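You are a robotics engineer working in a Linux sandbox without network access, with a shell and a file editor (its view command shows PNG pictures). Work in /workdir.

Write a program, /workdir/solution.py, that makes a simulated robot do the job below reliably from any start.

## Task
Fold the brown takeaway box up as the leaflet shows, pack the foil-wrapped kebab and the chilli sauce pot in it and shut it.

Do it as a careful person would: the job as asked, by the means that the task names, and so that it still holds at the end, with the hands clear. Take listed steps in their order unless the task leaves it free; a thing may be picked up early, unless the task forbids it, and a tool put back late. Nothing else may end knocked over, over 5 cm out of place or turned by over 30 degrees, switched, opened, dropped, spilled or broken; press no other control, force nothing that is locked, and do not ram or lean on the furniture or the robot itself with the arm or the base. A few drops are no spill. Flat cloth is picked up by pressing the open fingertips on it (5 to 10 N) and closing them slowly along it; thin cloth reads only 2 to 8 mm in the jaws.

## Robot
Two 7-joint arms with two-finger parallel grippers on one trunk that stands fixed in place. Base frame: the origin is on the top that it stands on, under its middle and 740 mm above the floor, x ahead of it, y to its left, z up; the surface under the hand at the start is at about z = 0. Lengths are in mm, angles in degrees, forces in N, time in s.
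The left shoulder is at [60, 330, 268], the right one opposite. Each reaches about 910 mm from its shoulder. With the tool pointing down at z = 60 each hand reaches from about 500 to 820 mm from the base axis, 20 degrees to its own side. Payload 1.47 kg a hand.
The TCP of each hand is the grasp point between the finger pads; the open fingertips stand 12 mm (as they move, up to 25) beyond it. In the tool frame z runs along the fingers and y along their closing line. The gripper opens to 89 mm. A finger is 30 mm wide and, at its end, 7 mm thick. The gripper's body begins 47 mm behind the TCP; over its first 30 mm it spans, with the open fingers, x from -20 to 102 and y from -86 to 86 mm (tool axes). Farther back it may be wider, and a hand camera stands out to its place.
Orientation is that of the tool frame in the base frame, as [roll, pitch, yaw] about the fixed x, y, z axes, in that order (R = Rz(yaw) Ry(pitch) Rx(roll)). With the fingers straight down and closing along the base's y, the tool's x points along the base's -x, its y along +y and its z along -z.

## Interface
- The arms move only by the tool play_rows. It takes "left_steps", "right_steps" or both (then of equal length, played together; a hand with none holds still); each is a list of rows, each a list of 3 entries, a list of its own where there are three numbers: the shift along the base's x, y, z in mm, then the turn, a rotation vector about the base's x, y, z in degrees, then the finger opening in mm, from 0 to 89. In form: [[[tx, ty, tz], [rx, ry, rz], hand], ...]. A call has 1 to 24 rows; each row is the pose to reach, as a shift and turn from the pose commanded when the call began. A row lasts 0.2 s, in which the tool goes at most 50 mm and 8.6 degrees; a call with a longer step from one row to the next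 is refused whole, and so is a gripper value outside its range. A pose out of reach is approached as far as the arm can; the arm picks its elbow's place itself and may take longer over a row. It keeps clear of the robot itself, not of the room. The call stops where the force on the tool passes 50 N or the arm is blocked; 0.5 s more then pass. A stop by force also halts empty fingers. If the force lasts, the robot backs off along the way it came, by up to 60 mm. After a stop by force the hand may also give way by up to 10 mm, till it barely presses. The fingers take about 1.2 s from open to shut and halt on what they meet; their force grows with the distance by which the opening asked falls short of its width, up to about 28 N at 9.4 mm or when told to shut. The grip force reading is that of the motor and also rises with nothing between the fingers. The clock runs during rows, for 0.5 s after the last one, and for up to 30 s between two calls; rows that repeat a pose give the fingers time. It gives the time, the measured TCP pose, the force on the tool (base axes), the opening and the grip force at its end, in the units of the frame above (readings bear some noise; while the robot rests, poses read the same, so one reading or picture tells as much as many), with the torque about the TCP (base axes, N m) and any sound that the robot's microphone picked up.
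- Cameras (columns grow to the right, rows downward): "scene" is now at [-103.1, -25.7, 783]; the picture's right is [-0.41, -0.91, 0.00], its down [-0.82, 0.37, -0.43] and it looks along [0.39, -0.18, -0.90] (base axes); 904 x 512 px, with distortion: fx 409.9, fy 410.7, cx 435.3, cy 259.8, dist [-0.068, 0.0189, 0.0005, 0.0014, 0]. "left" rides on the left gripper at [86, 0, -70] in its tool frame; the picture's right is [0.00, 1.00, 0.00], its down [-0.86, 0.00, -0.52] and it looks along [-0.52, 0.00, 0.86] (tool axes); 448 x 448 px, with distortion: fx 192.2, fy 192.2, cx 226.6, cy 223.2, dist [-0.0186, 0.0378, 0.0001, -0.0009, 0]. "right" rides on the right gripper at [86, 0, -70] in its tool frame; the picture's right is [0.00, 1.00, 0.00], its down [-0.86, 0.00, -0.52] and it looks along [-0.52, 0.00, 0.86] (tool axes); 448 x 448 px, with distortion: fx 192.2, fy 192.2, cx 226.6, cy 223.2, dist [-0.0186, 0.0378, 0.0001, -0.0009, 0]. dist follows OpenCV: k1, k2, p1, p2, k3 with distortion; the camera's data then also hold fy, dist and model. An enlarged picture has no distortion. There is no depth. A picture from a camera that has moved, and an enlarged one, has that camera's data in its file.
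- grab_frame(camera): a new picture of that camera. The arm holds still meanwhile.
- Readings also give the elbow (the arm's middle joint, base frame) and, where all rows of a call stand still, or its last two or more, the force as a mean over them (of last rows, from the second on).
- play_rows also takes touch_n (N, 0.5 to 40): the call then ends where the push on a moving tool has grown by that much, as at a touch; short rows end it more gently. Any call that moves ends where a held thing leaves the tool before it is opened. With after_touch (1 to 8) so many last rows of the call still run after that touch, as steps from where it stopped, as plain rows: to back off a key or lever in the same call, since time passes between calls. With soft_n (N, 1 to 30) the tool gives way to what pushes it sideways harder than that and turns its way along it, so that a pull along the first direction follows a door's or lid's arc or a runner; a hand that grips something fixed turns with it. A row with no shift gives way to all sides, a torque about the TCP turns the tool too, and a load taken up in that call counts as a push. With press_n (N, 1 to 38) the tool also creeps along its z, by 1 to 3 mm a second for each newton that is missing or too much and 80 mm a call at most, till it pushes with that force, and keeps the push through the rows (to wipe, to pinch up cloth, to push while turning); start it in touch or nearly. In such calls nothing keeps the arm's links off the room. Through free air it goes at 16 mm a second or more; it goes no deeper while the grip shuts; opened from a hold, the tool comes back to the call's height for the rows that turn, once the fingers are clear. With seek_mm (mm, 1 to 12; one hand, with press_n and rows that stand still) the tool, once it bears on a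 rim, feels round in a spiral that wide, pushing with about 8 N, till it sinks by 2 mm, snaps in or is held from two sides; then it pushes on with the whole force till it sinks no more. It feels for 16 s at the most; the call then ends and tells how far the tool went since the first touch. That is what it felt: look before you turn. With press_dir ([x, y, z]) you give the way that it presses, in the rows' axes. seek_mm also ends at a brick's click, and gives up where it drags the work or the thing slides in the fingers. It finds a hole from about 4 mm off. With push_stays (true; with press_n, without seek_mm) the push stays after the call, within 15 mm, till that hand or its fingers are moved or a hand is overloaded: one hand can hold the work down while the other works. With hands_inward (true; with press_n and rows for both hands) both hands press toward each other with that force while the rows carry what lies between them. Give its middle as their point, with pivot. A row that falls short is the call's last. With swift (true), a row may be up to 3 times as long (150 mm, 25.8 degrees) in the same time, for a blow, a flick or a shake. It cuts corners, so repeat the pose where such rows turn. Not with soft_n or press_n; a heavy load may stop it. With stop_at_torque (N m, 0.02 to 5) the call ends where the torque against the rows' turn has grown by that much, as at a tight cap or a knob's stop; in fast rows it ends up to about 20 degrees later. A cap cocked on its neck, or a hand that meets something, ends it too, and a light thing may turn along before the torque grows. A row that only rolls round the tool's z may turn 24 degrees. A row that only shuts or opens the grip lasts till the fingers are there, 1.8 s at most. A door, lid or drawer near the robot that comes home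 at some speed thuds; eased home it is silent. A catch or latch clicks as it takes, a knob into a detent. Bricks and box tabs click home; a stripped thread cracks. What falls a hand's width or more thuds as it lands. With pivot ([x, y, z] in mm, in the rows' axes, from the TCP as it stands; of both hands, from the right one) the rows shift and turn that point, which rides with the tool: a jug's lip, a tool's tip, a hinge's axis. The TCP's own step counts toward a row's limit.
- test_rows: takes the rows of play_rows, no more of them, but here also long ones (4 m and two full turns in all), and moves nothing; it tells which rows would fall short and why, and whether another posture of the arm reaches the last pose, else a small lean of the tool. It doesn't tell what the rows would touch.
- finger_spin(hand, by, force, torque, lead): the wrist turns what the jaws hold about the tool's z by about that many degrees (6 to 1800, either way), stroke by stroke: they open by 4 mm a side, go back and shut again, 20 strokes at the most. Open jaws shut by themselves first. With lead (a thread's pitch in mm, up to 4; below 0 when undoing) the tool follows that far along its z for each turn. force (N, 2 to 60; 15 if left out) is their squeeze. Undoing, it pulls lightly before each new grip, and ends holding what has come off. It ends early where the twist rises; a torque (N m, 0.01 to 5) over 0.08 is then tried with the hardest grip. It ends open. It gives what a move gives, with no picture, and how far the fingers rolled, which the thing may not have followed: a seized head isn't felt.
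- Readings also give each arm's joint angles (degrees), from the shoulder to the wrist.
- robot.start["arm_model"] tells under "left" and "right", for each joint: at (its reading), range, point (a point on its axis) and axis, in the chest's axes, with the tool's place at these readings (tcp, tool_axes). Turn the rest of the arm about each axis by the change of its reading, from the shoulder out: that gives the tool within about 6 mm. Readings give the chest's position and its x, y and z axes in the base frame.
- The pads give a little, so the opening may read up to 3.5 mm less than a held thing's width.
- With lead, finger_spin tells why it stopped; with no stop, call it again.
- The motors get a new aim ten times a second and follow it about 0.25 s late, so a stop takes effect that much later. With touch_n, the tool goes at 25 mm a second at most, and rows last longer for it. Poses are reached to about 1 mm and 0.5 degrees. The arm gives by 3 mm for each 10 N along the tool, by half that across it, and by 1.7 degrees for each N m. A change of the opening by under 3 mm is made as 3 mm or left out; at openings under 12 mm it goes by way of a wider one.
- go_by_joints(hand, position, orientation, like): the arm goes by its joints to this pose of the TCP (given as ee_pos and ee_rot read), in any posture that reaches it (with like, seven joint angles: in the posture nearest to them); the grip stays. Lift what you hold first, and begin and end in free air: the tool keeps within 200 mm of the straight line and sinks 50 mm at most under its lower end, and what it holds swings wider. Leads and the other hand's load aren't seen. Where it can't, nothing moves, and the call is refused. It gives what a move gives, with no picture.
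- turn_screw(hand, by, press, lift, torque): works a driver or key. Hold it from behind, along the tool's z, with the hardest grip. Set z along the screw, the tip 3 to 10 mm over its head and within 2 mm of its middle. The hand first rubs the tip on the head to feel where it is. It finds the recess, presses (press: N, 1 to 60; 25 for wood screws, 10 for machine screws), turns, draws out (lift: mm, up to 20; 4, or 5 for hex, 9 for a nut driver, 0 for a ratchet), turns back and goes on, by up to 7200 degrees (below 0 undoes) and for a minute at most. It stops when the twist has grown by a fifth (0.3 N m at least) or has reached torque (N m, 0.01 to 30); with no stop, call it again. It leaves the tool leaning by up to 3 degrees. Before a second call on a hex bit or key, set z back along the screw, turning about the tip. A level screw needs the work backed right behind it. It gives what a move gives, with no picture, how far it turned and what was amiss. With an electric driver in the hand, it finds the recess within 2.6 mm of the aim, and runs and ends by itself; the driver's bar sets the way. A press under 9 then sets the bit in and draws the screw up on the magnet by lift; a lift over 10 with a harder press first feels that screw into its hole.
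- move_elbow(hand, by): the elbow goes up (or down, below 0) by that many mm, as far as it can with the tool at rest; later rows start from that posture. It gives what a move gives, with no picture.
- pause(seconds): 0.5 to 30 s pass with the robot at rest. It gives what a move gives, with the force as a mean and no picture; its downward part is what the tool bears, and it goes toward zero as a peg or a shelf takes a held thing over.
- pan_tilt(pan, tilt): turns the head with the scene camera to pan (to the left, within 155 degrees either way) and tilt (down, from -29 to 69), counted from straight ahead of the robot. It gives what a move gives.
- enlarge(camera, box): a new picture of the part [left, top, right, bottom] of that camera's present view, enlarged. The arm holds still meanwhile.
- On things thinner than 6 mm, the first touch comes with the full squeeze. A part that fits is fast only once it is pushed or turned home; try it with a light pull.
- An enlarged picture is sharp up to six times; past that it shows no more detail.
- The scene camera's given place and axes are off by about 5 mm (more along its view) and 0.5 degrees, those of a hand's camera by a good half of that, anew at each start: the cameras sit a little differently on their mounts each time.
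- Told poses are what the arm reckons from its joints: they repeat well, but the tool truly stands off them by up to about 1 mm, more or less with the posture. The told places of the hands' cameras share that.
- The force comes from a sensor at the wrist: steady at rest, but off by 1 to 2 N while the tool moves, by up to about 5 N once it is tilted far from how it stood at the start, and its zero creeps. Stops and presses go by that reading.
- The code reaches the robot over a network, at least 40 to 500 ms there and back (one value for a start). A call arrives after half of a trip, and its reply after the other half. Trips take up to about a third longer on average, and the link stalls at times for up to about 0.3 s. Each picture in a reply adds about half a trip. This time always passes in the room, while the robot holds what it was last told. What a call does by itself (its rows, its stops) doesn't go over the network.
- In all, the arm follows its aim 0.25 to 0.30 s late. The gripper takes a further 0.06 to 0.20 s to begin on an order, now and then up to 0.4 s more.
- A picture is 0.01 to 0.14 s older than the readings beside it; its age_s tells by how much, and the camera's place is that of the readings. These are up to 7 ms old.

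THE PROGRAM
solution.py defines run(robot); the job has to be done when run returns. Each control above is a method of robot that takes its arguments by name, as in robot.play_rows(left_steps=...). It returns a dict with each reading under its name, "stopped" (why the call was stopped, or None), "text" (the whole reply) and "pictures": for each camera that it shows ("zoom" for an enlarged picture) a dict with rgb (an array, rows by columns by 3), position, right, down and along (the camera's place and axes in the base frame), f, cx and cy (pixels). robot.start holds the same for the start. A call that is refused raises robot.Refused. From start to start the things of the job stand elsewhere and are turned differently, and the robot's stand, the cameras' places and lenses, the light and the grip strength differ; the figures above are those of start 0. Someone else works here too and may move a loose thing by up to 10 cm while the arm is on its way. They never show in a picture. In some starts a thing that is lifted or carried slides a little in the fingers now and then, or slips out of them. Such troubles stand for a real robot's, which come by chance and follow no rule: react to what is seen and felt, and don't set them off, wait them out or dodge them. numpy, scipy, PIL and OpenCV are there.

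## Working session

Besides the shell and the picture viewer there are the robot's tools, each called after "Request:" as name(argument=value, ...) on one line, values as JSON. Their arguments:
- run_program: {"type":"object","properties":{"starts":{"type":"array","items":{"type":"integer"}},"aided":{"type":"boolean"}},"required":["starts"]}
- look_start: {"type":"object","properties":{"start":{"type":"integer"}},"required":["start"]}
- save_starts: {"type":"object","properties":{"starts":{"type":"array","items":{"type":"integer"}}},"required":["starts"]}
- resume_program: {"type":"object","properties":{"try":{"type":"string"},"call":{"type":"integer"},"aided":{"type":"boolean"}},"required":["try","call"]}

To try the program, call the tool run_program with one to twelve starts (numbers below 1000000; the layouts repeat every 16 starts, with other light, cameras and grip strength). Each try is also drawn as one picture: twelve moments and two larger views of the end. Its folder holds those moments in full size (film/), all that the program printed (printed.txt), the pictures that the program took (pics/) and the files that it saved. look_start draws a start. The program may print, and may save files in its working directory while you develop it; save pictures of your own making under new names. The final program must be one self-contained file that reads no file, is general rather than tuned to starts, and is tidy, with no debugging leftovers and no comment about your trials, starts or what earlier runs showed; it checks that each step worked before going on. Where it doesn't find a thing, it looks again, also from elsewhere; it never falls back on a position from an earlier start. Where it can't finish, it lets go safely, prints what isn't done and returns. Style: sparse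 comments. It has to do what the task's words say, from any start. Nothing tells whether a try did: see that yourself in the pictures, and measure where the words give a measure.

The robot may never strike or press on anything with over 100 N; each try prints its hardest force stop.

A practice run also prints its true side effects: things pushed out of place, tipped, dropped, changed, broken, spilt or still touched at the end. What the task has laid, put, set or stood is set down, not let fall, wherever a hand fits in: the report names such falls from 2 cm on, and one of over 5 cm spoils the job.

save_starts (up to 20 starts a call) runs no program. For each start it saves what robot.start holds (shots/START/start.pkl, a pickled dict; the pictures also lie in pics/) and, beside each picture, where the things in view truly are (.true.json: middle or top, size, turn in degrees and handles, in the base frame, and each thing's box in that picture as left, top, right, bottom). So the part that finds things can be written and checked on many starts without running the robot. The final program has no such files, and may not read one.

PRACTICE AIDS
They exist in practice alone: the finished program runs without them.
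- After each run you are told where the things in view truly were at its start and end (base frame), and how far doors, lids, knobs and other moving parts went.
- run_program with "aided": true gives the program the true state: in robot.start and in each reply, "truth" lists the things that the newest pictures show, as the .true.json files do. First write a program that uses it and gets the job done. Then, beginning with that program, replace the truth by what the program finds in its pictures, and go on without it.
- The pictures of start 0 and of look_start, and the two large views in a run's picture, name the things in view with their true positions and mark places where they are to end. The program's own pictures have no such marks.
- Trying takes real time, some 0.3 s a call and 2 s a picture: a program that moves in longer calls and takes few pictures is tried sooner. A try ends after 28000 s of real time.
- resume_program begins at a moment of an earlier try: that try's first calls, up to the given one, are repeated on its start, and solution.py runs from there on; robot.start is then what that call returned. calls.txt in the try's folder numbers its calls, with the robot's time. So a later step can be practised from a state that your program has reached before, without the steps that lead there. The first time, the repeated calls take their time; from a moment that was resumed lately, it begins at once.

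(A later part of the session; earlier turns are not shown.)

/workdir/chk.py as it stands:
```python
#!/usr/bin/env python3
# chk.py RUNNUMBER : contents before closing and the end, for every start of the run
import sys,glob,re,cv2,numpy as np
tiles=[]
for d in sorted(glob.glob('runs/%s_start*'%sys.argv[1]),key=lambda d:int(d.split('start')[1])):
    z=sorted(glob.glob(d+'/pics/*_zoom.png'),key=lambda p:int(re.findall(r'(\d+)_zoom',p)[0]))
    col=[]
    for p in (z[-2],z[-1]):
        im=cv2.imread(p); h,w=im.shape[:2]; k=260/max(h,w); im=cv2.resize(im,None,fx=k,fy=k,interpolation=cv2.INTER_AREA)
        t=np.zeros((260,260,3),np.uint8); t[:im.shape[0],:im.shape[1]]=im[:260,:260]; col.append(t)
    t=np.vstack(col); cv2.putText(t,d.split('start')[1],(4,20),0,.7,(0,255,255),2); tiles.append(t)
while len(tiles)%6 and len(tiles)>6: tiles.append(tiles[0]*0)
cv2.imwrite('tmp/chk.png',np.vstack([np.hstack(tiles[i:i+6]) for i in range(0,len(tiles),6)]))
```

View /workdir/tmp/chk.png

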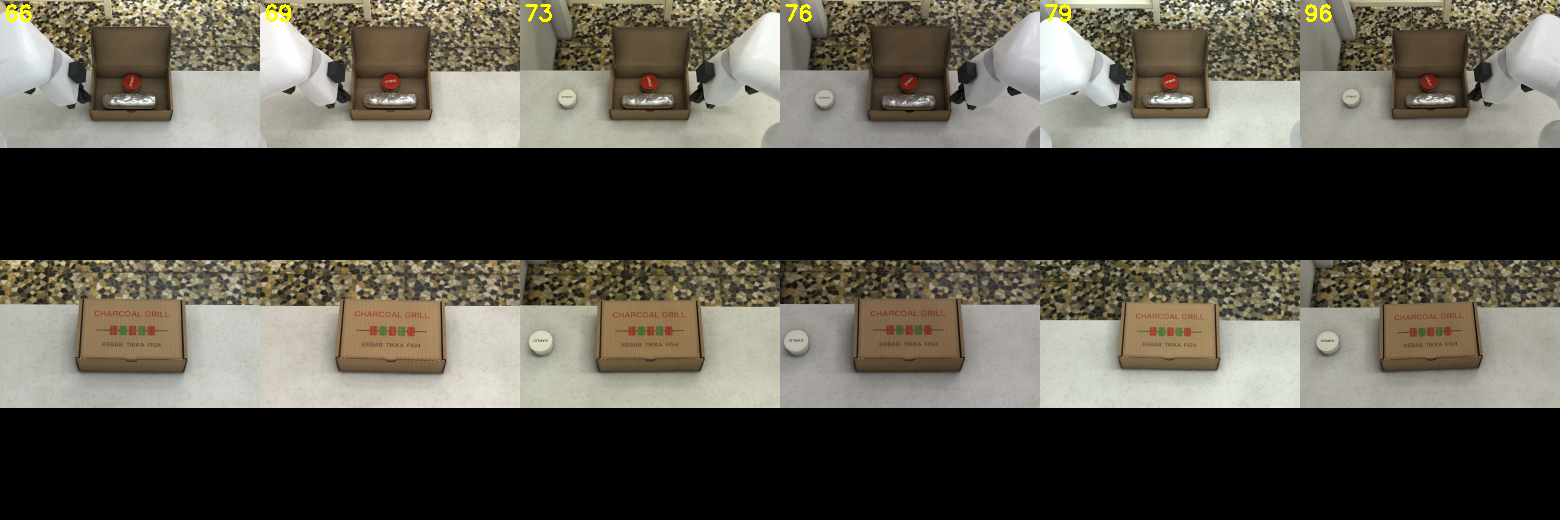

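Request:
run_program(starts=[67,70,71,74,78,88])

```text
start 67: the program ran to its end; ended at 822 s after 337 calls; force stops 0; side effects: none; picture: runs/091_start67/film.png
truly, at the start (base frame, mm): brown takeaway box middle [223.0, 172.0, 1.0], turned 103.0 degrees; foil-wrapped kebab middle [234.0, -106.0, 15.0], turned -3.0 degrees; brown takeaway box inside top [219.0, 171.0, 2.0], turned 103.0 degrees; chilli sauce pot middle [191.0, 482.0, 14.0], turned 54.0 degrees; pickle pot middle [85.0, 490.0, 14.0], turned 90.0 degrees; brown takeaway box left front ear middle [342.0, 70.0, 1.0], turned to -0.0 degrees (shut 90.0, open 0.0); brown takeaway box left wall top middle [261.0, 13.0, 1.0], turned to 0.0 degrees (shut 90.0, open 0.0); brown takeaway box left inner wall middle [268.0, -18.0, 1.0], turned to 0.0 degrees (shut 90.0, open 0.0); brown takeaway box left outer wall middle [253.0, 44.0, 1.0], turned to 0.0 degrees (shut 90.0, open 0.0); garlic sauce pot middle [285.0, 490.0, 14.0], turned 90.0 degrees; brown takeaway box front wall middle [314.0, 193.0, 1.0], turned to 0.0 degrees (shut 90.0, open 0.0); brown takeaway box right inner wall middle [178.0, 362.0, 1.0], turned to 0.0 degrees (shut 90.0, open 0.0); brown takeaway box left back ear middle [163.0, 27.0, 1.0], turned to 0.0 degrees (shut 90.0, open 0.0); brown takeaway box right wall top middle [186.0, 331.0, 1.0], turned to 0.0 degrees (shut 90.0, open 0.0); brown takeaway box back wall middle [132.0, 150.0, 1.0], turned to -0.0 degrees (shut 90.0, open 0.0); brown takeaway box right outer wall middle [193.0, 299.0, 1.0], turned to 0.0 degrees (shut 90.0, open 0.0)
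truly, at the end (base frame, mm): brown takeaway box middle [296.0, 0.0, 1.0], turned -91.0 degrees; garlic sauce pot middle [285.0, 490.0, 14.0], turned 90.0 degrees; brown takeaway box right wall top middle [295.0, -99.0, 61.0], turned to 87.5 degrees (shut 90.0, open 0.0); brown takeaway box left wall top middle [297.0, 99.0, 61.0], turned to 87.7 degrees (shut 90.0, open 0.0); brown takeaway box right outer wall middle [295.0, -101.0, 31.0], turned to 89.6 degrees (shut 90.0, open 0.0); brown takeaway box right inner wall middle [295.0, -96.0, 32.0], turned to 91.8 degrees (shut 90.0, open 0.0); brown takeaway box right lid wing middle [294.0, -91.0, 36.0], turned to 94.2 degrees (shut 90.0, open 0.0); brown takeaway box left outer wall middle [297.0, 101.0, 31.0], turned to 89.6 degrees (shut 90.0, open 0.0); brown takeaway box left lid wing middle [296.0, 91.0, 36.0], turned to 93.2 degrees (shut 90.0, open 0.0); brown takeaway box left inner wall middle [297.0, 96.0, 32.0], turned to 91.7 degrees (shut 90.0, open 0.0); brown takeaway box right front ear middle [259.0, -98.0, 30.0], turned to 89.6 degrees (shut 90.0, open 0.0); brown takeaway box left front ear middle [262.0, 99.0, 30.0], turned to 89.6 degrees (shut 90.0, open 0.0); brown takeaway box lid middle [296.0, 0.0, 59.0], turned to 90.9 degrees (shut 90.0, open 0.0); pickle pot middle [85.0, 490.0, 14.0], turned 90.0 degrees; brown takeaway box back wall middle [359.0, -1.0, 31.0], turned to 91.0 degrees (shut 90.0, open 0.0)
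truly, parts that move: brown takeaway box left front ear turns from 90 (shut) to 0 (open) degrees: -0 at the start, -18.8 to 150.1 on the way, 89.6 at the end; brown takeaway box left wall top turns from 90 (shut) to 0 (open) degrees: 0 at the start, 0 to 103.3 on the way, 87.7 at the end; brown takeaway box left inner wall turns from 90 (shut) to 0 (open) degrees: 0 at the start, 0 to 105 on the way, 91.7 at the end; brown takeaway box left outer wall turns from 90 (shut) to 0 (open) degrees: 0 at the start, 0 to 90.5 on the way, 89.6 at the end; brown takeaway box front wall turns from 90 (shut) to 0 (open) degrees: 0 at the start, 0 to 148.8 on the way, 89.4 at the end; brown takeaway box right inner wall turns from 90 (shut) to 0 (open) degrees: 0 at the start, 0 to 104.9 on the way, 91.8 at the end; brown takeaway box left back ear turns from 90 (shut) to 0 (open) degrees: 0 at the start, -27.6 to 152.8 on the way, 89.6 at the end; brown takeaway box right wall top turns from 90 (shut) to 0 (open) degrees: 0 at the start, -0.3 to 102.9 on the way, 87.5 at the end

start 70: the program ran to its end; ended at 855 s after 336 calls; force stops 0; side effects: none; picture: runs/091_start70/film.png
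truly, at the start (base frame, mm): brown takeaway box middle [246.0, 185.0, 1.0], turned 97.0 degrees; foil-wrapped kebab middle [240.0, -250.0, 15.0], turned 29.0 degrees; brown takeaway box inside top [242.0, 185.0, 2.0], turned 97.0 degrees; chilli sauce pot middle [159.0, 508.0, 14.0], turned 153.0 degrees; brown takeaway box left front ear middle [352.0, 71.0, 1.0], turned to -0.0 degrees (shut 90.0, open 0.0); brown takeaway box left wall top middle [266.0, 23.0, 1.0], turned to 0.0 degrees (shut 90.0, open 0.0); brown takeaway box left outer wall middle [262.0, 55.0, 1.0], turned to 0.0 degrees (shut 90.0, open 0.0); brown takeaway box left inner wall middle [270.0, -8.0, 1.0], turned to 0.0 degrees (shut 90.0, open 0.0); pickle pot middle [85.0, 490.0, 14.0], turned 90.0 degrees; brown takeaway box front wall middle [338.0, 197.0, 1.0], turned to 0.0 degrees (shut 90.0, open 0.0); brown takeaway box left back ear middle [170.0, 48.0, 1.0], turned to 0.0 degrees (shut 90.0, open 0.0); garlic sauce pot middle [285.0, 490.0, 14.0], turned 90.0 degrees; brown takeaway box back wall middle [153.0, 174.0, 1.0], turned to -0.0 degrees (shut 90.0, open 0.0); brown takeaway box right front ear middle [321.0, 322.0, 1.0], turned to -0.0 degrees (shut 90.0, open 0.0); brown takeaway box right inner wall middle [222.0, 379.0, 1.0], turned to 0.0 degrees (shut 90.0, open 0.0); brown takeaway box right outer wall middle [230.0, 315.0, 1.0], turned to 0.0 degrees (shut 90.0, open 0.0)
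truly, at the end (base frame, mm): garlic sauce pot middle [285.0, 490.0, 14.0], turned 90.0 degrees; brown takeaway box right wall top middle [300.0, -98.0, 61.0], turned to 87.5 degrees (shut 90.0, open 0.0); brown takeaway box left wall top middle [300.0, 99.0, 61.0], turned to 87.7 degrees (shut 90.0, open 0.0); brown takeaway box right outer wall middle [300.0, -100.0, 31.0], turned to 89.6 degrees (shut 90.0, open 0.0); brown takeaway box right lid wing middle [299.0, -91.0, 36.0], turned to 92.5 degrees (shut 90.0, open 0.0); brown takeaway box right inner wall middle [300.0, -95.0, 32.0], turned to 91.8 degrees (shut 90.0, open 0.0); brown takeaway box left outer wall middle [300.0, 102.0, 31.0], turned to 89.6 degrees (shut 90.0, open 0.0); brown takeaway box left lid wing middle [298.0, 92.0, 36.0], turned to 93.9 degrees (shut 90.0, open 0.0); brown takeaway box left inner wall middle [300.0, 97.0, 32.0], turned to 91.6 degrees (shut 90.0, open 0.0); brown takeaway box right front ear middle [264.0, -98.0, 30.0], turned to 89.6 degrees (shut 90.0, open 0.0); brown takeaway box left front ear middle [264.0, 99.0, 30.0], turned to 89.6 degrees (shut 90.0, open 0.0); brown takeaway box lid middle [300.0, 1.0, 59.0], turned to 90.9 degrees (shut 90.0, open 0.0); pickle pot middle [85.0, 490.0, 14.0], turned 90.0 degrees; brown takeaway box back wall middle [363.0, 1.0, 31.0], turned to 91.0 degrees (shut 90.0, open 0.0)
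truly, parts that move: brown takeaway box left front ear turns from 90 (shut) to 0 (open) degrees: -0 at the start, -20.5 to 150.4 on the way, 89.6 at the end; brown takeaway box left wall top turns from 90 (shut) to 0 (open) degrees: 0 at the start, 0 to 103.4 on the way, 87.7 at the end; brown takeaway box left outer wall turns from 90 (shut) to 0 (open) degrees: 0 at the start, -0.1 to 90.4 on the way, 89.6 at the end; brown takeaway box left inner wall turns from 90 (shut) to 0 (open) degrees: 0 at the start, 0 to 104.8 on the way, 91.6 at the end; brown takeaway box front wall turns from 90 (shut) to 0 (open) degrees: 0 at the start, 0 to 149.4 on the way, 89.4 at the end; brown takeaway box left back ear turns from 90 (shut) to 0 (open) degrees: 0 at the start, -27.6 to 153 on the way, 89.6 at the end; brown takeaway box back wall turns from 90 (shut) to 0 (open) degrees: -0 at the start, -1.1 to 152.1 on the way, 91 at the end; brown takeaway box right front ear turns from 90 (shut) to 0 (open) degrees: -0 at the start, -20.5 to 152.3 on the way, 89.6 at the end

start 71: the program ran to its end; ended at 774 s after 338 calls; force stops 0; side effects: none; picture: runs/091_start71/film.png
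truly, at the start (base frame, mm): brown takeaway box middle [222.0, 207.0, 1.0], turned 99.0 degrees; foil-wrapped kebab middle [171.0, -240.0, 15.0], turned -18.0 degrees; brown takeaway box inside top [218.0, 206.0, 2.0], turned 99.0 degrees; chilli sauce pot middle [156.0, 563.0, 14.0], turned -7.0 degrees; brown takeaway box left front ear middle [332.0, 96.0, 1.0], turned to -0.0 degrees (shut 90.0, open 0.0); pickle pot middle [85.0, 490.0, 14.0], turned 90.0 degrees; brown takeaway box left inner wall middle [252.0, 14.0, 1.0], turned to 0.0 degrees (shut 90.0, open 0.0); brown takeaway box left wall top middle [247.0, 46.0, 1.0], turned to 0.0 degrees (shut 90.0, open 0.0); brown takeaway box left outer wall middle [242.0, 77.0, 1.0], turned to 0.0 degrees (shut 90.0, open 0.0); brown takeaway box front wall middle [314.0, 221.0, 1.0], turned to 0.0 degrees (shut 90.0, open 0.0); garlic sauce pot middle [285.0, 490.0, 14.0], turned 90.0 degrees; brown takeaway box left back ear middle [150.0, 68.0, 1.0], turned to 0.0 degrees (shut 90.0, open 0.0); brown takeaway box right inner wall middle [192.0, 400.0, 1.0], turned to 0.0 degrees (shut 90.0, open 0.0); brown takeaway box right wall top middle [197.0, 368.0, 1.0], turned to 0.0 degrees (shut 90.0, open 0.0); brown takeaway box right front ear middle [293.0, 346.0, 1.0], turned to -0.0 degrees (shut 90.0, open 0.0); brown takeaway box right back ear middle [111.0, 318.0, 1.0], turned to 0.0 degrees (shut 90.0, open 0.0)
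truly, at the end (base frame, mm): garlic sauce pot middle [285.0, 490.0, 14.0], turned 90.0 degrees; brown takeaway box right wall top middle [294.0, -97.0, 61.0], turned to 88.0 degrees (shut 90.0, open 0.0); brown takeaway box left wall top middle [300.0, 100.0, 61.0], turned to 88.1 degrees (shut 90.0, open 0.0); brown takeaway box right outer wall middle [294.0, -99.0, 31.0], turned to 89.6 degrees (shut 90.0, open 0.0); brown takeaway box left outer wall middle [300.0, 103.0, 31.0], turned to 89.6 degrees (shut 90.0, open 0.0); brown takeaway box right inner wall middle [295.0, -94.0, 32.0], turned to 91.3 degrees (shut 90.0, open 0.0); brown takeaway box right lid wing middle [293.0, -89.0, 36.0], turned to 94.1 degrees (shut 90.0, open 0.0); brown takeaway box left lid wing middle [299.0, 93.0, 36.0], turned to 92.3 degrees (shut 90.0, open 0.0); brown takeaway box left inner wall middle [300.0, 97.0, 32.0], turned to 91.2 degrees (shut 90.0, open 0.0); brown takeaway box right front ear middle [259.0, -96.0, 30.0], turned to 89.6 degrees (shut 90.0, open 0.0); brown takeaway box left front ear middle [265.0, 101.0, 30.0], turned to 89.6 degrees (shut 90.0, open 0.0); brown takeaway box lid middle [297.0, 2.0, 59.0], turned to 90.9 degrees (shut 90.0, open 0.0); pickle pot middle [85.0, 490.0, 14.0], turned 90.0 degrees; brown takeaway box back wall middle [360.0, 0.0, 31.0], turned to 91.0 degrees (shut 90.0, open 0.0)
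truly, parts that move: brown takeaway box left front ear turns from 90 (shut) to 0 (open) degrees: -0 at the start, -17.9 to 151.2 on the way, 89.6 at the end; brown takeaway box left inner wall turns from 90 (shut) to 0 (open) degrees: 0 at the start, 0 to 104.5 on the way, 91.2 at the end; brown takeaway box left wall top turns from 90 (shut) to 0 (open) degrees: 0 at the start, 0 to 103.3 on the way, 88.1 at the end; brown takeaway box left outer wall turns from 90 (shut) to 0 (open) degrees: 0 at the start, 0 to 90.4 on the way, 89.6 at the end; brown takeaway box front wall turns from 90 (shut) to 0 (open) degrees: 0 at the start, 0 to 148.4 on the way, 89.4 at the end; brown takeaway box left back ear turns from 90 (shut) to 0 (open) degrees: 0 at the start, -27.6 to 153.3 on the way, 89.6 at the end; brown takeaway box right inner wall turns from 90 (shut) to 0 (open) degrees: 0 at the start, 0 to 105.5 on the way, 91.3 at the end; brown takeaway box right wall top turns from 90 (shut) to 0 (open) degrees: 0 at the start, -0.2 to 103.3 on the way, 88 at the end

start 74: the program ran to its end; ended at 824 s after 338 calls; force stops 0; side effects: none; picture: runs/091_start74/film.png
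truly, at the start (base frame, mm): brown takeaway box middle [217.0, 190.0, 1.0], turned 71.0 degrees; foil-wrapped kebab middle [193.0, -187.0, 15.0], turned -135.0 degrees; brown takeaway box inside top [213.0, 191.0, 2.0], turned 71.0 degrees; chilli sauce pot middle [194.0, 546.0, 14.0], turned -157.0 degrees; brown takeaway box front wall middle [305.0, 159.0, 1.0], turned to 0.0 degrees (shut 90.0, open 0.0); brown takeaway box left front ear middle [262.0, 40.0, 1.0], turned to -0.0 degrees (shut 90.0, open 0.0); pickle pot middle [85.0, 490.0, 14.0], turned 90.0 degrees; brown takeaway box right front ear middle [346.0, 279.0, 1.0], turned to -0.0 degrees (shut 90.0, open 0.0); brown takeaway box left outer wall middle [174.0, 67.0, 1.0], turned to 0.0 degrees (shut 90.0, open 0.0); brown takeaway box left wall top middle [163.0, 36.0, 1.0], turned to 0.0 degrees (shut 90.0, open 0.0); brown takeaway box left inner wall middle [152.0, 6.0, 1.0], turned to 0.0 degrees (shut 90.0, open 0.0); garlic sauce pot middle [285.0, 490.0, 14.0], turned 90.0 degrees; brown takeaway box right lid wing middle [78.0, 361.0, 1.0], turned to 0.0 degrees (shut 90.0, open 0.0); brown takeaway box right outer wall middle [260.0, 314.0, 1.0], turned to 0.0 degrees (shut 90.0, open 0.0); brown takeaway box right wall top middle [271.0, 344.0, 1.0], turned to 0.0 degrees (shut 90.0, open 0.0)
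truly, at the end (base frame, mm): brown takeaway box middle [295.0, 0.0, 1.0], turned -90.0 degrees; garlic sauce pot middle [285.0, 490.0, 14.0], turned 90.0 degrees; brown takeaway box right wall top middle [295.0, -99.0, 61.0], turned to 88.3 degrees (shut 90.0, open 0.0); brown takeaway box left wall top middle [296.0, 99.0, 61.0], turned to 87.7 degrees (shut 90.0, open 0.0); brown takeaway box right outer wall middle [295.0, -101.0, 31.0], turned to 89.6 degrees (shut 90.0, open 0.0); brown takeaway box right lid wing middle [293.0, -91.0, 36.0], turned to 93.1 degrees (shut 90.0, open 0.0); brown takeaway box right inner wall middle [295.0, -96.0, 32.0], turned to 91.0 degrees (shut 90.0, open 0.0); brown takeaway box left outer wall middle [296.0, 101.0, 31.0], turned to 89.6 degrees (shut 90.0, open 0.0); brown takeaway box left lid wing middle [295.0, 91.0, 36.0], turned to 93.2 degrees (shut 90.0, open 0.0); brown takeaway box left inner wall middle [296.0, 96.0, 32.0], turned to 91.6 degrees (shut 90.0, open 0.0); brown takeaway box right front ear middle [259.0, -98.0, 30.0], turned to 89.6 degrees (shut 90.0, open 0.0); brown takeaway box left front ear middle [261.0, 99.0, 30.0], turned to 89.6 degrees (shut 90.0, open 0.0); brown takeaway box lid middle [296.0, 0.0, 59.0], turned to 90.9 degrees (shut 90.0, open 0.0); pickle pot middle [85.0, 490.0, 14.0], turned 90.0 degrees; brown takeaway box back wall middle [358.0, 0.0, 31.0], turned to 91.0 degrees (shut 90.0, open 0.0)
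truly, parts that move: brown takeaway box front wall turns from 90 (shut) to 0 (open) degrees: 0 at the start, 0 to 150.1 on the way, 89.4 at the end; brown takeaway box left front ear turns from 90 (shut) to 0 (open) degrees: -0 at the start, -22.6 to 152 on the way, 89.6 at the end; brown takeaway box right front ear turns from 90 (shut) to 0 (open) degrees: -0 at the start, -22.6 to 152.6 on the way, 89.6 at the end; brown takeaway box left outer wall turns from 90 (shut) to 0 (open) degrees: 0 at the start, -0.1 to 90.4 on the way, 89.6 at the end; brown takeaway box left wall top turns from 90 (shut) to 0 (open) degrees: 0 at the start, 0 to 102.8 on the way, 87.7 at the end; brown takeaway box left inner wall turns from 90 (shut) to 0 (open) degrees: 0 at the start, 0 to 105.8 on the way, 91.6 at the end; brown takeaway box right lid wing turns from 90 (shut) to 0 (open) degrees: 0 at the start, 0 to 156.3 on the way, 93.1 at the end; brown takeaway box right outer wall turns from 90 (shut) to 0 (open) degrees: 0 at the start, -1.9 to 90.4 on the way, 89.6 at the end

start 78: the program ran to its end; ended at 811 s after 358 calls; force stops 0; side effects: none; picture: runs/091_start78/film.png
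truly, at the start (base frame, mm): brown takeaway box middle [227.0, 124.0, 1.0], turned 63.0 degrees; foil-wrapped kebab middle [92.0, -166.0, 15.0], turned -64.0 degrees; brown takeaway box inside top [223.0, 126.0, 2.0], turned 63.0 degrees; chilli sauce pot middle [281.0, 561.0, 14.0], turned -18.0 degrees; garlic sauce pot middle [285.0, 490.0, 14.0], turned 90.0 degrees; brown takeaway box front wall middle [310.0, 82.0, 1.0], turned to 0.0 degrees (shut 90.0, open 0.0); brown takeaway box left front ear middle [252.0, -30.0, 1.0], turned to -0.0 degrees (shut 90.0, open 0.0); brown takeaway box right front ear middle [366.0, 196.0, 1.0], turned to -0.0 degrees (shut 90.0, open 0.0); brown takeaway box right inner wall middle [314.0, 299.0, 1.0], turned to 0.0 degrees (shut 90.0, open 0.0); brown takeaway box left outer wall middle [168.0, 7.0, 1.0], turned to 0.0 degrees (shut 90.0, open 0.0); brown takeaway box right outer wall middle [286.0, 241.0, 1.0], turned to 0.0 degrees (shut 90.0, open 0.0); brown takeaway box left wall top middle [153.0, -22.0, 1.0], turned to 0.0 degrees (shut 90.0, open 0.0); brown takeaway box right wall top middle [300.0, 270.0, 1.0], turned to 0.0 degrees (shut 90.0, open 0.0); brown takeaway box left inner wall middle [139.0, -50.0, 1.0], turned to 0.0 degrees (shut 90.0, open 0.0); brown takeaway box back wall middle [143.0, 166.0, 1.0], turned to -0.0 degrees (shut 90.0, open 0.0); brown takeaway box right back ear middle [202.0, 279.0, 1.0], turned to 0.0 degrees (shut 90.0, open 0.0)
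truly, at the end (base frame, mm): brown takeaway box middle [299.0, 1.0, 1.0], turned -90.0 degrees; garlic sauce pot middle [285.0, 490.0, 14.0], turned 90.0 degrees; brown takeaway box right wall top middle [298.0, -98.0, 61.0], turned to 87.6 degrees (shut 90.0, open 0.0); brown takeaway box left wall top middle [299.0, 99.0, 61.0], turned to 87.6 degrees (shut 90.0, open 0.0); brown takeaway box right outer wall middle [298.0, -101.0, 31.0], turned to 89.6 degrees (shut 90.0, open 0.0); brown takeaway box right lid wing middle [297.0, -91.0, 36.0], turned to 92.7 degrees (shut 90.0, open 0.0); brown takeaway box right inner wall middle [298.0, -95.0, 32.0], turned to 91.7 degrees (shut 90.0, open 0.0); brown takeaway box left outer wall middle [299.0, 102.0, 31.0], turned to 89.6 degrees (shut 90.0, open 0.0); brown takeaway box left lid wing middle [298.0, 92.0, 36.0], turned to 92.7 degrees (shut 90.0, open 0.0); brown takeaway box left inner wall middle [299.0, 96.0, 32.0], turned to 91.7 degrees (shut 90.0, open 0.0); brown takeaway box right front ear middle [262.0, -98.0, 30.0], turned to 89.6 degrees (shut 90.0, open 0.0); brown takeaway box left front ear middle [264.0, 99.0, 30.0], turned to 89.6 degrees (shut 90.0, open 0.0); brown takeaway box lid middle [299.0, 1.0, 59.0], turned to 91.1 degrees (shut 90.0, open 0.0); pickle pot middle [85.0, 490.0, 14.0], turned 90.0 degrees; brown takeaway box back wall middle [362.0, 0.0, 31.0], turned to 90.8 degrees (shut 90.0, open 0.0)
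truly, parts that move: brown takeaway box front wall turns from 90 (shut) to 0 (open) degrees: 0 at the start, 0 to 149.9 on the way, 89.4 at the end; brown takeaway box left front ear turns from 90 (shut) to 0 (open) degrees: -0 at the start, -22.1 to 151.4 on the way, 89.6 at the end; brown takeaway box right front ear turns from 90 (shut) to 0 (open) degrees: -0 at the start, -22.1 to 152.4 on the way, 89.6 at the end; brown takeaway box right inner wall turns from 90 (shut) to 0 (open) degrees: 0 at the start, 0 to 105.3 on the way, 91.7 at the end; brown takeaway box left outer wall turns from 90 (shut) to 0 (open) degrees: 0 at the start, 0 to 90.4 on the way, 89.6 at the end; brown takeaway box right outer wall turns from 90 (shut) to 0 (open) degrees: 0 at the start, -1.7 to 90.4 on the way, 89.6 at the end; brown takeaway box left wall top turns from 90 (shut) to 0 (open) degrees: 0 at the start, 0 to 103.3 on the way, 87.6 at the end; brown takeaway box right wall top turns from 90 (shut) to 0 (open) degrees: 0 at the start, -0.2 to 103.3 on the way, 87.6 at the end

start 88: the program ran to its end; ended at 816 s after 337 calls; force stops 0; side effects: none; picture: runs/091_start88/film.png
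truly, at the start (base frame, mm): brown takeaway box middle [217.0, -112.0, 1.0], turned 58.0 degrees; foil-wrapped kebab middle [285.0, -443.0, 15.0], turned 137.0 degrees; brown takeaway box inside top [213.0, -110.0, 2.0], turned 58.0 degrees; chilli sauce pot middle [171.0, 158.0, 14.0], turned -98.0 degrees; brown takeaway box right front ear middle [362.0, -53.0, 1.0], turned to -0.0 degrees (shut 90.0, open 0.0); brown takeaway box right wall top middle [303.0, 26.0, 1.0], turned to 0.0 degrees (shut 90.0, open 0.0); brown takeaway box right inner wall middle [320.0, 54.0, 1.0], turned to 0.0 degrees (shut 90.0, open 0.0); brown takeaway box right outer wall middle [286.0, -1.0, 1.0], turned to 0.0 degrees (shut 90.0, open 0.0); brown takeaway box front wall middle [296.0, -161.0, 1.0], turned to 0.0 degrees (shut 90.0, open 0.0); tea strainer middle [15.0, -965.0, 22.0], turned 90.0 degrees; brown takeaway box right back ear middle [206.0, 44.0, 1.0], turned to 0.0 degrees (shut 90.0, open 0.0); garlic sauce pot middle [285.0, 190.0, 14.0], turned 90.0 degrees; brown takeaway box left front ear middle [228.0, -268.0, 1.0], turned to -0.0 degrees (shut 90.0, open 0.0); brown takeaway box back wall middle [137.0, -63.0, 1.0], turned to -0.0 degrees (shut 90.0, open 0.0); green teapot middle [125.0, -1040.0, 32.0], turned 100.0 degrees; samovar leaflet middle [-194.0, -1010.0, 133.0], turned 90.0 degrees
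truly, at the end (base frame, mm): brown takeaway box middle [298.0, -26.0, 1.0], turned -89.0 degrees; garlic sauce pot middle [285.0, 190.0, 14.0], turned 90.0 degrees; brown takeaway box right wall top middle [299.0, -125.0, 61.0], turned to 88.4 degrees (shut 90.0, open 0.0); brown takeaway box right outer wall middle [299.0, -127.0, 31.0], turned to 89.6 degrees (shut 90.0, open 0.0); brown takeaway box right lid wing middle [298.0, -117.0, 36.0], turned to 92.7 degrees (shut 90.0, open 0.0); brown takeaway box right inner wall middle [299.0, -122.0, 32.0], turned to 90.9 degrees (shut 90.0, open 0.0); brown takeaway box left wall top middle [297.0, 73.0, 61.0], turned to 88.3 degrees (shut 90.0, open 0.0); brown takeaway box right front ear middle [264.0, -125.0, 30.0], turned to 89.6 degrees (shut 90.0, open 0.0); brown takeaway box left outer wall middle [297.0, 75.0, 31.0], turned to 89.6 degrees (shut 90.0, open 0.0); brown takeaway box left inner wall middle [297.0, 70.0, 32.0], turned to 91.0 degrees (shut 90.0, open 0.0); brown takeaway box left lid wing middle [296.0, 65.0, 36.0], turned to 93.3 degrees (shut 90.0, open 0.0); brown takeaway box left front ear middle [262.0, 72.0, 30.0], turned to 89.6 degrees (shut 90.0, open 0.0); brown takeaway box lid middle [298.0, -26.0, 59.0], turned to 90.9 degrees (shut 90.0, open 0.0); brown takeaway box back wall middle [361.0, -25.0, 31.0], turned to 91.0 degrees (shut 90.0, open 0.0); pickle pot middle [85.0, 190.0, 14.0], turned 90.0 degrees
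truly, parts that move: brown takeaway box right front ear turns from 90 (shut) to 0 (open) degrees: -0 at the start, -22.4 to 151 on the way, 89.6 at the end; brown takeaway box right wall top turns from 90 (shut) to 0 (open) degrees: 0 at the start, 0 to 103.4 on the way, 88.4 at the end; brown takeaway box right inner wall turns from 90 (shut) to 0 (open) degrees: 0 at the start, 0 to 104.7 on the way, 90.9 at the end; brown takeaway box right outer wall turns from 90 (shut) to 0 (open) degrees: 0 at the start, 0 to 90.4 on the way, 89.6 at the end; brown takeaway box front wall turns from 90 (shut) to 0 (open) degrees: 0 at the start, 0 to 150 on the way, 89.4 at the end; brown takeaway box right back ear turns from 90 (shut) to 0 (open) degrees: 0 at the start, -27.6 to 153.1 on the way, 89.6 at the end; brown takeaway box left front ear turns from 90 (shut) to 0 (open) degrees: -0 at the start, -22.4 to 150.5 on the way, 89.6 at the end; brown takeaway box back wall turns from 90 (shut) to 0 (open) degrees: -0 at the start, -1.2 to 152.4 on the way, 91 at the end
```

```bash
cd /workdir && for d in runs/091_*; do echo "== $d"; cat $d/printed.txt | tail -15; done; ./chk.py 091; cmp solution.py tmp/final_090.py && echo same
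```

```text
== runs/091_start67
== runs/091_start70
== runs/091_start71
== runs/091_start74
== runs/091_start78
== runs/091_start88
same
```

View /workdir/tmp/chk.png

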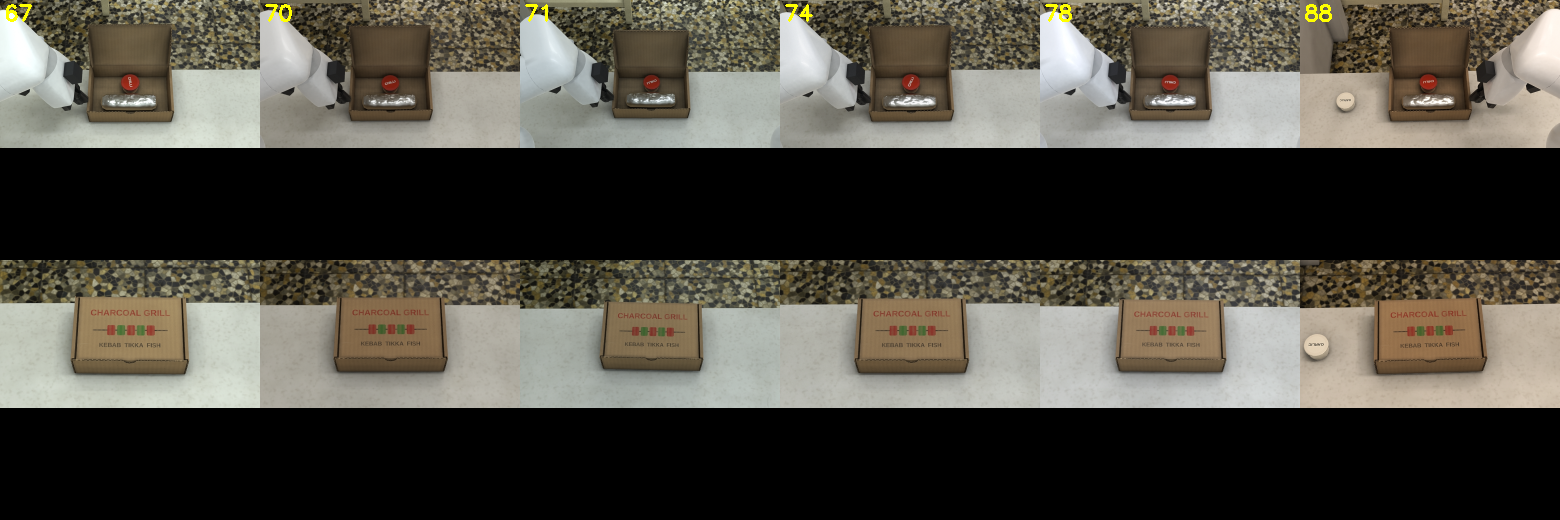

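```bash
cd /workdir && grep -n "#" solution.py | cut -c1-170; echo ----; grep -n "print(" solution.py | cut -c1-170; echo ----; grep -n -i "trial\|debug\|TODO\|earlier run\|start [0-9]\|^import\|^from" solution.py; python -m pyflakes solution.py 2>&1 | head; echo ----; tail -75 solution.py
```

```text
1546:            # A half turn shows the offset that the cameras share twice over.
1698:                # No hand fits in between the thing and the lid's wing.
----
1210:                print(f"While letting go: {problem}.")
1436:            print(f"The {load.name} slipped from the fingers.")
1760:                print(f"While {name}: {problem}.")
1771:        print("Not done: " + ", ".join(name for name, _ in stages) + ".")
----
2:from itertools import product
4:import cv2
5:import numpy as np
6:from scipy.optimize import least_squares
7:from scipy.spatial.transform import Rotation
python3.13: No module named pyflakes
----
            if not inside and abs(x) < 110 and HALF_Y < abs(y) < 180:
                # No hand fits in between the thing and the lid's wing.
                site = Frame(*self.box.at(0, y - np.sign(y) * 205, 0)[:2], 180)
            elif load.tilt and load.rightings < 6:
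                self.right_pot(lid)
            else:
                self.bring(load, onward)
        raise Failed(f"the {load.name} is not in the box")

    def fold_wing(self, hand):
        b, wing = self.b, ("wing", self.box.side(hand))
        if not self.holds:
            self.settle(self.home)
        take_tuck(b, self.box, OTHER[hand])
        if self.holds:
            drop_tuck(b, self.box, hand)
        self.holds = {"tuck": OTHER[hand]}
        bend_wing(b, self.box, hand)
        self.folds[wing] = 93
        rest(b, hand)
        self.confirm(self.locate(hand), "the wing did not stay folded", {wing: 0}, {wing: 50})

    def pin_rim(self):
        if "tuck" in self.holds:
            hand = self.holds.pop("tuck")
            drop_tuck(self.b, self.box, hand)
            rest(self.b, hand)
        if "rim" not in self.holds:
            self.settle(self.home)
            pin_box(self.b, self.box, self.near)
            self.holds["rim"] = self.near
            self.locate(self.far)

    def fold_tuck(self):
        b, hand = self.b, self.far
        self.pin_rim()
        if not self.folds.get("tuck"):
            take_tuck(b, self.box, hand, -90)
            crease_tuck(b, self.box, hand)
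            self.folds.update(lid=-8, tuck=43)
            drop_tuck(b, self.box, hand)
            rest(b, hand)
        self.confirm(self.locate(hand), "the tuck flap did not stay folded", {"tuck": 0})

    def shut(self):
        b, near = self.b, self.near
        self.pin_rim()
        self.folds.update(lid=50, tuck=43)
        height = shut_lid(b, self.box, self.far)
        rest(b, self.far)
        release(b, self.holds.pop("rim"), self.box.at(5, self.box.side(near) * 170, 130))
        views = self.locate(*SIDE)
        self.folds.update(lid=90, tuck=90)
        self.confirm(views, "the lid sprang open", {"lid": 50, "tuck": 43}, {"lid": 70, "tuck": 60})
        if not 53 < height < 63:
            raise Failed("the lid did not go right down")

    def complete(self, name, stage):
        for _ in range(5):
            try:
                stage()
                return True
            except (Failed, ValueError, IndexError) as problem:
                print(f"While {name}: {problem}.")
                self.let_go()
        return False


def run(robot):
    job = Job(robot)
    stages = job.stages()
    while stages and job.complete(*stages[0]):
        del stages[0]
    if stages:
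        print("Not done: " + ", ".join(name for name, _ in stages) + ".")
```

View /workdir/runs/090_start69/film.png

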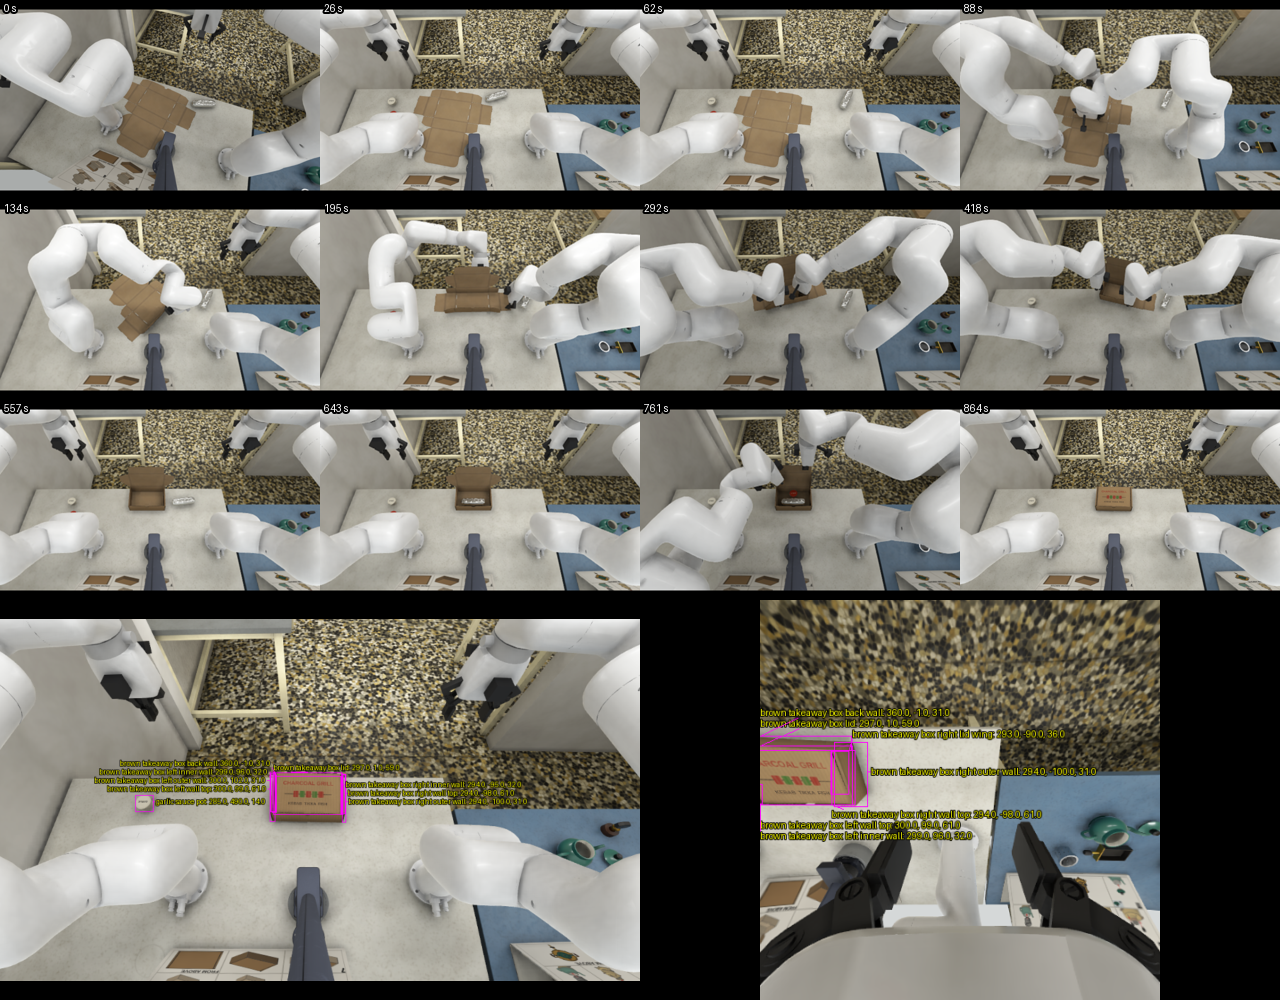

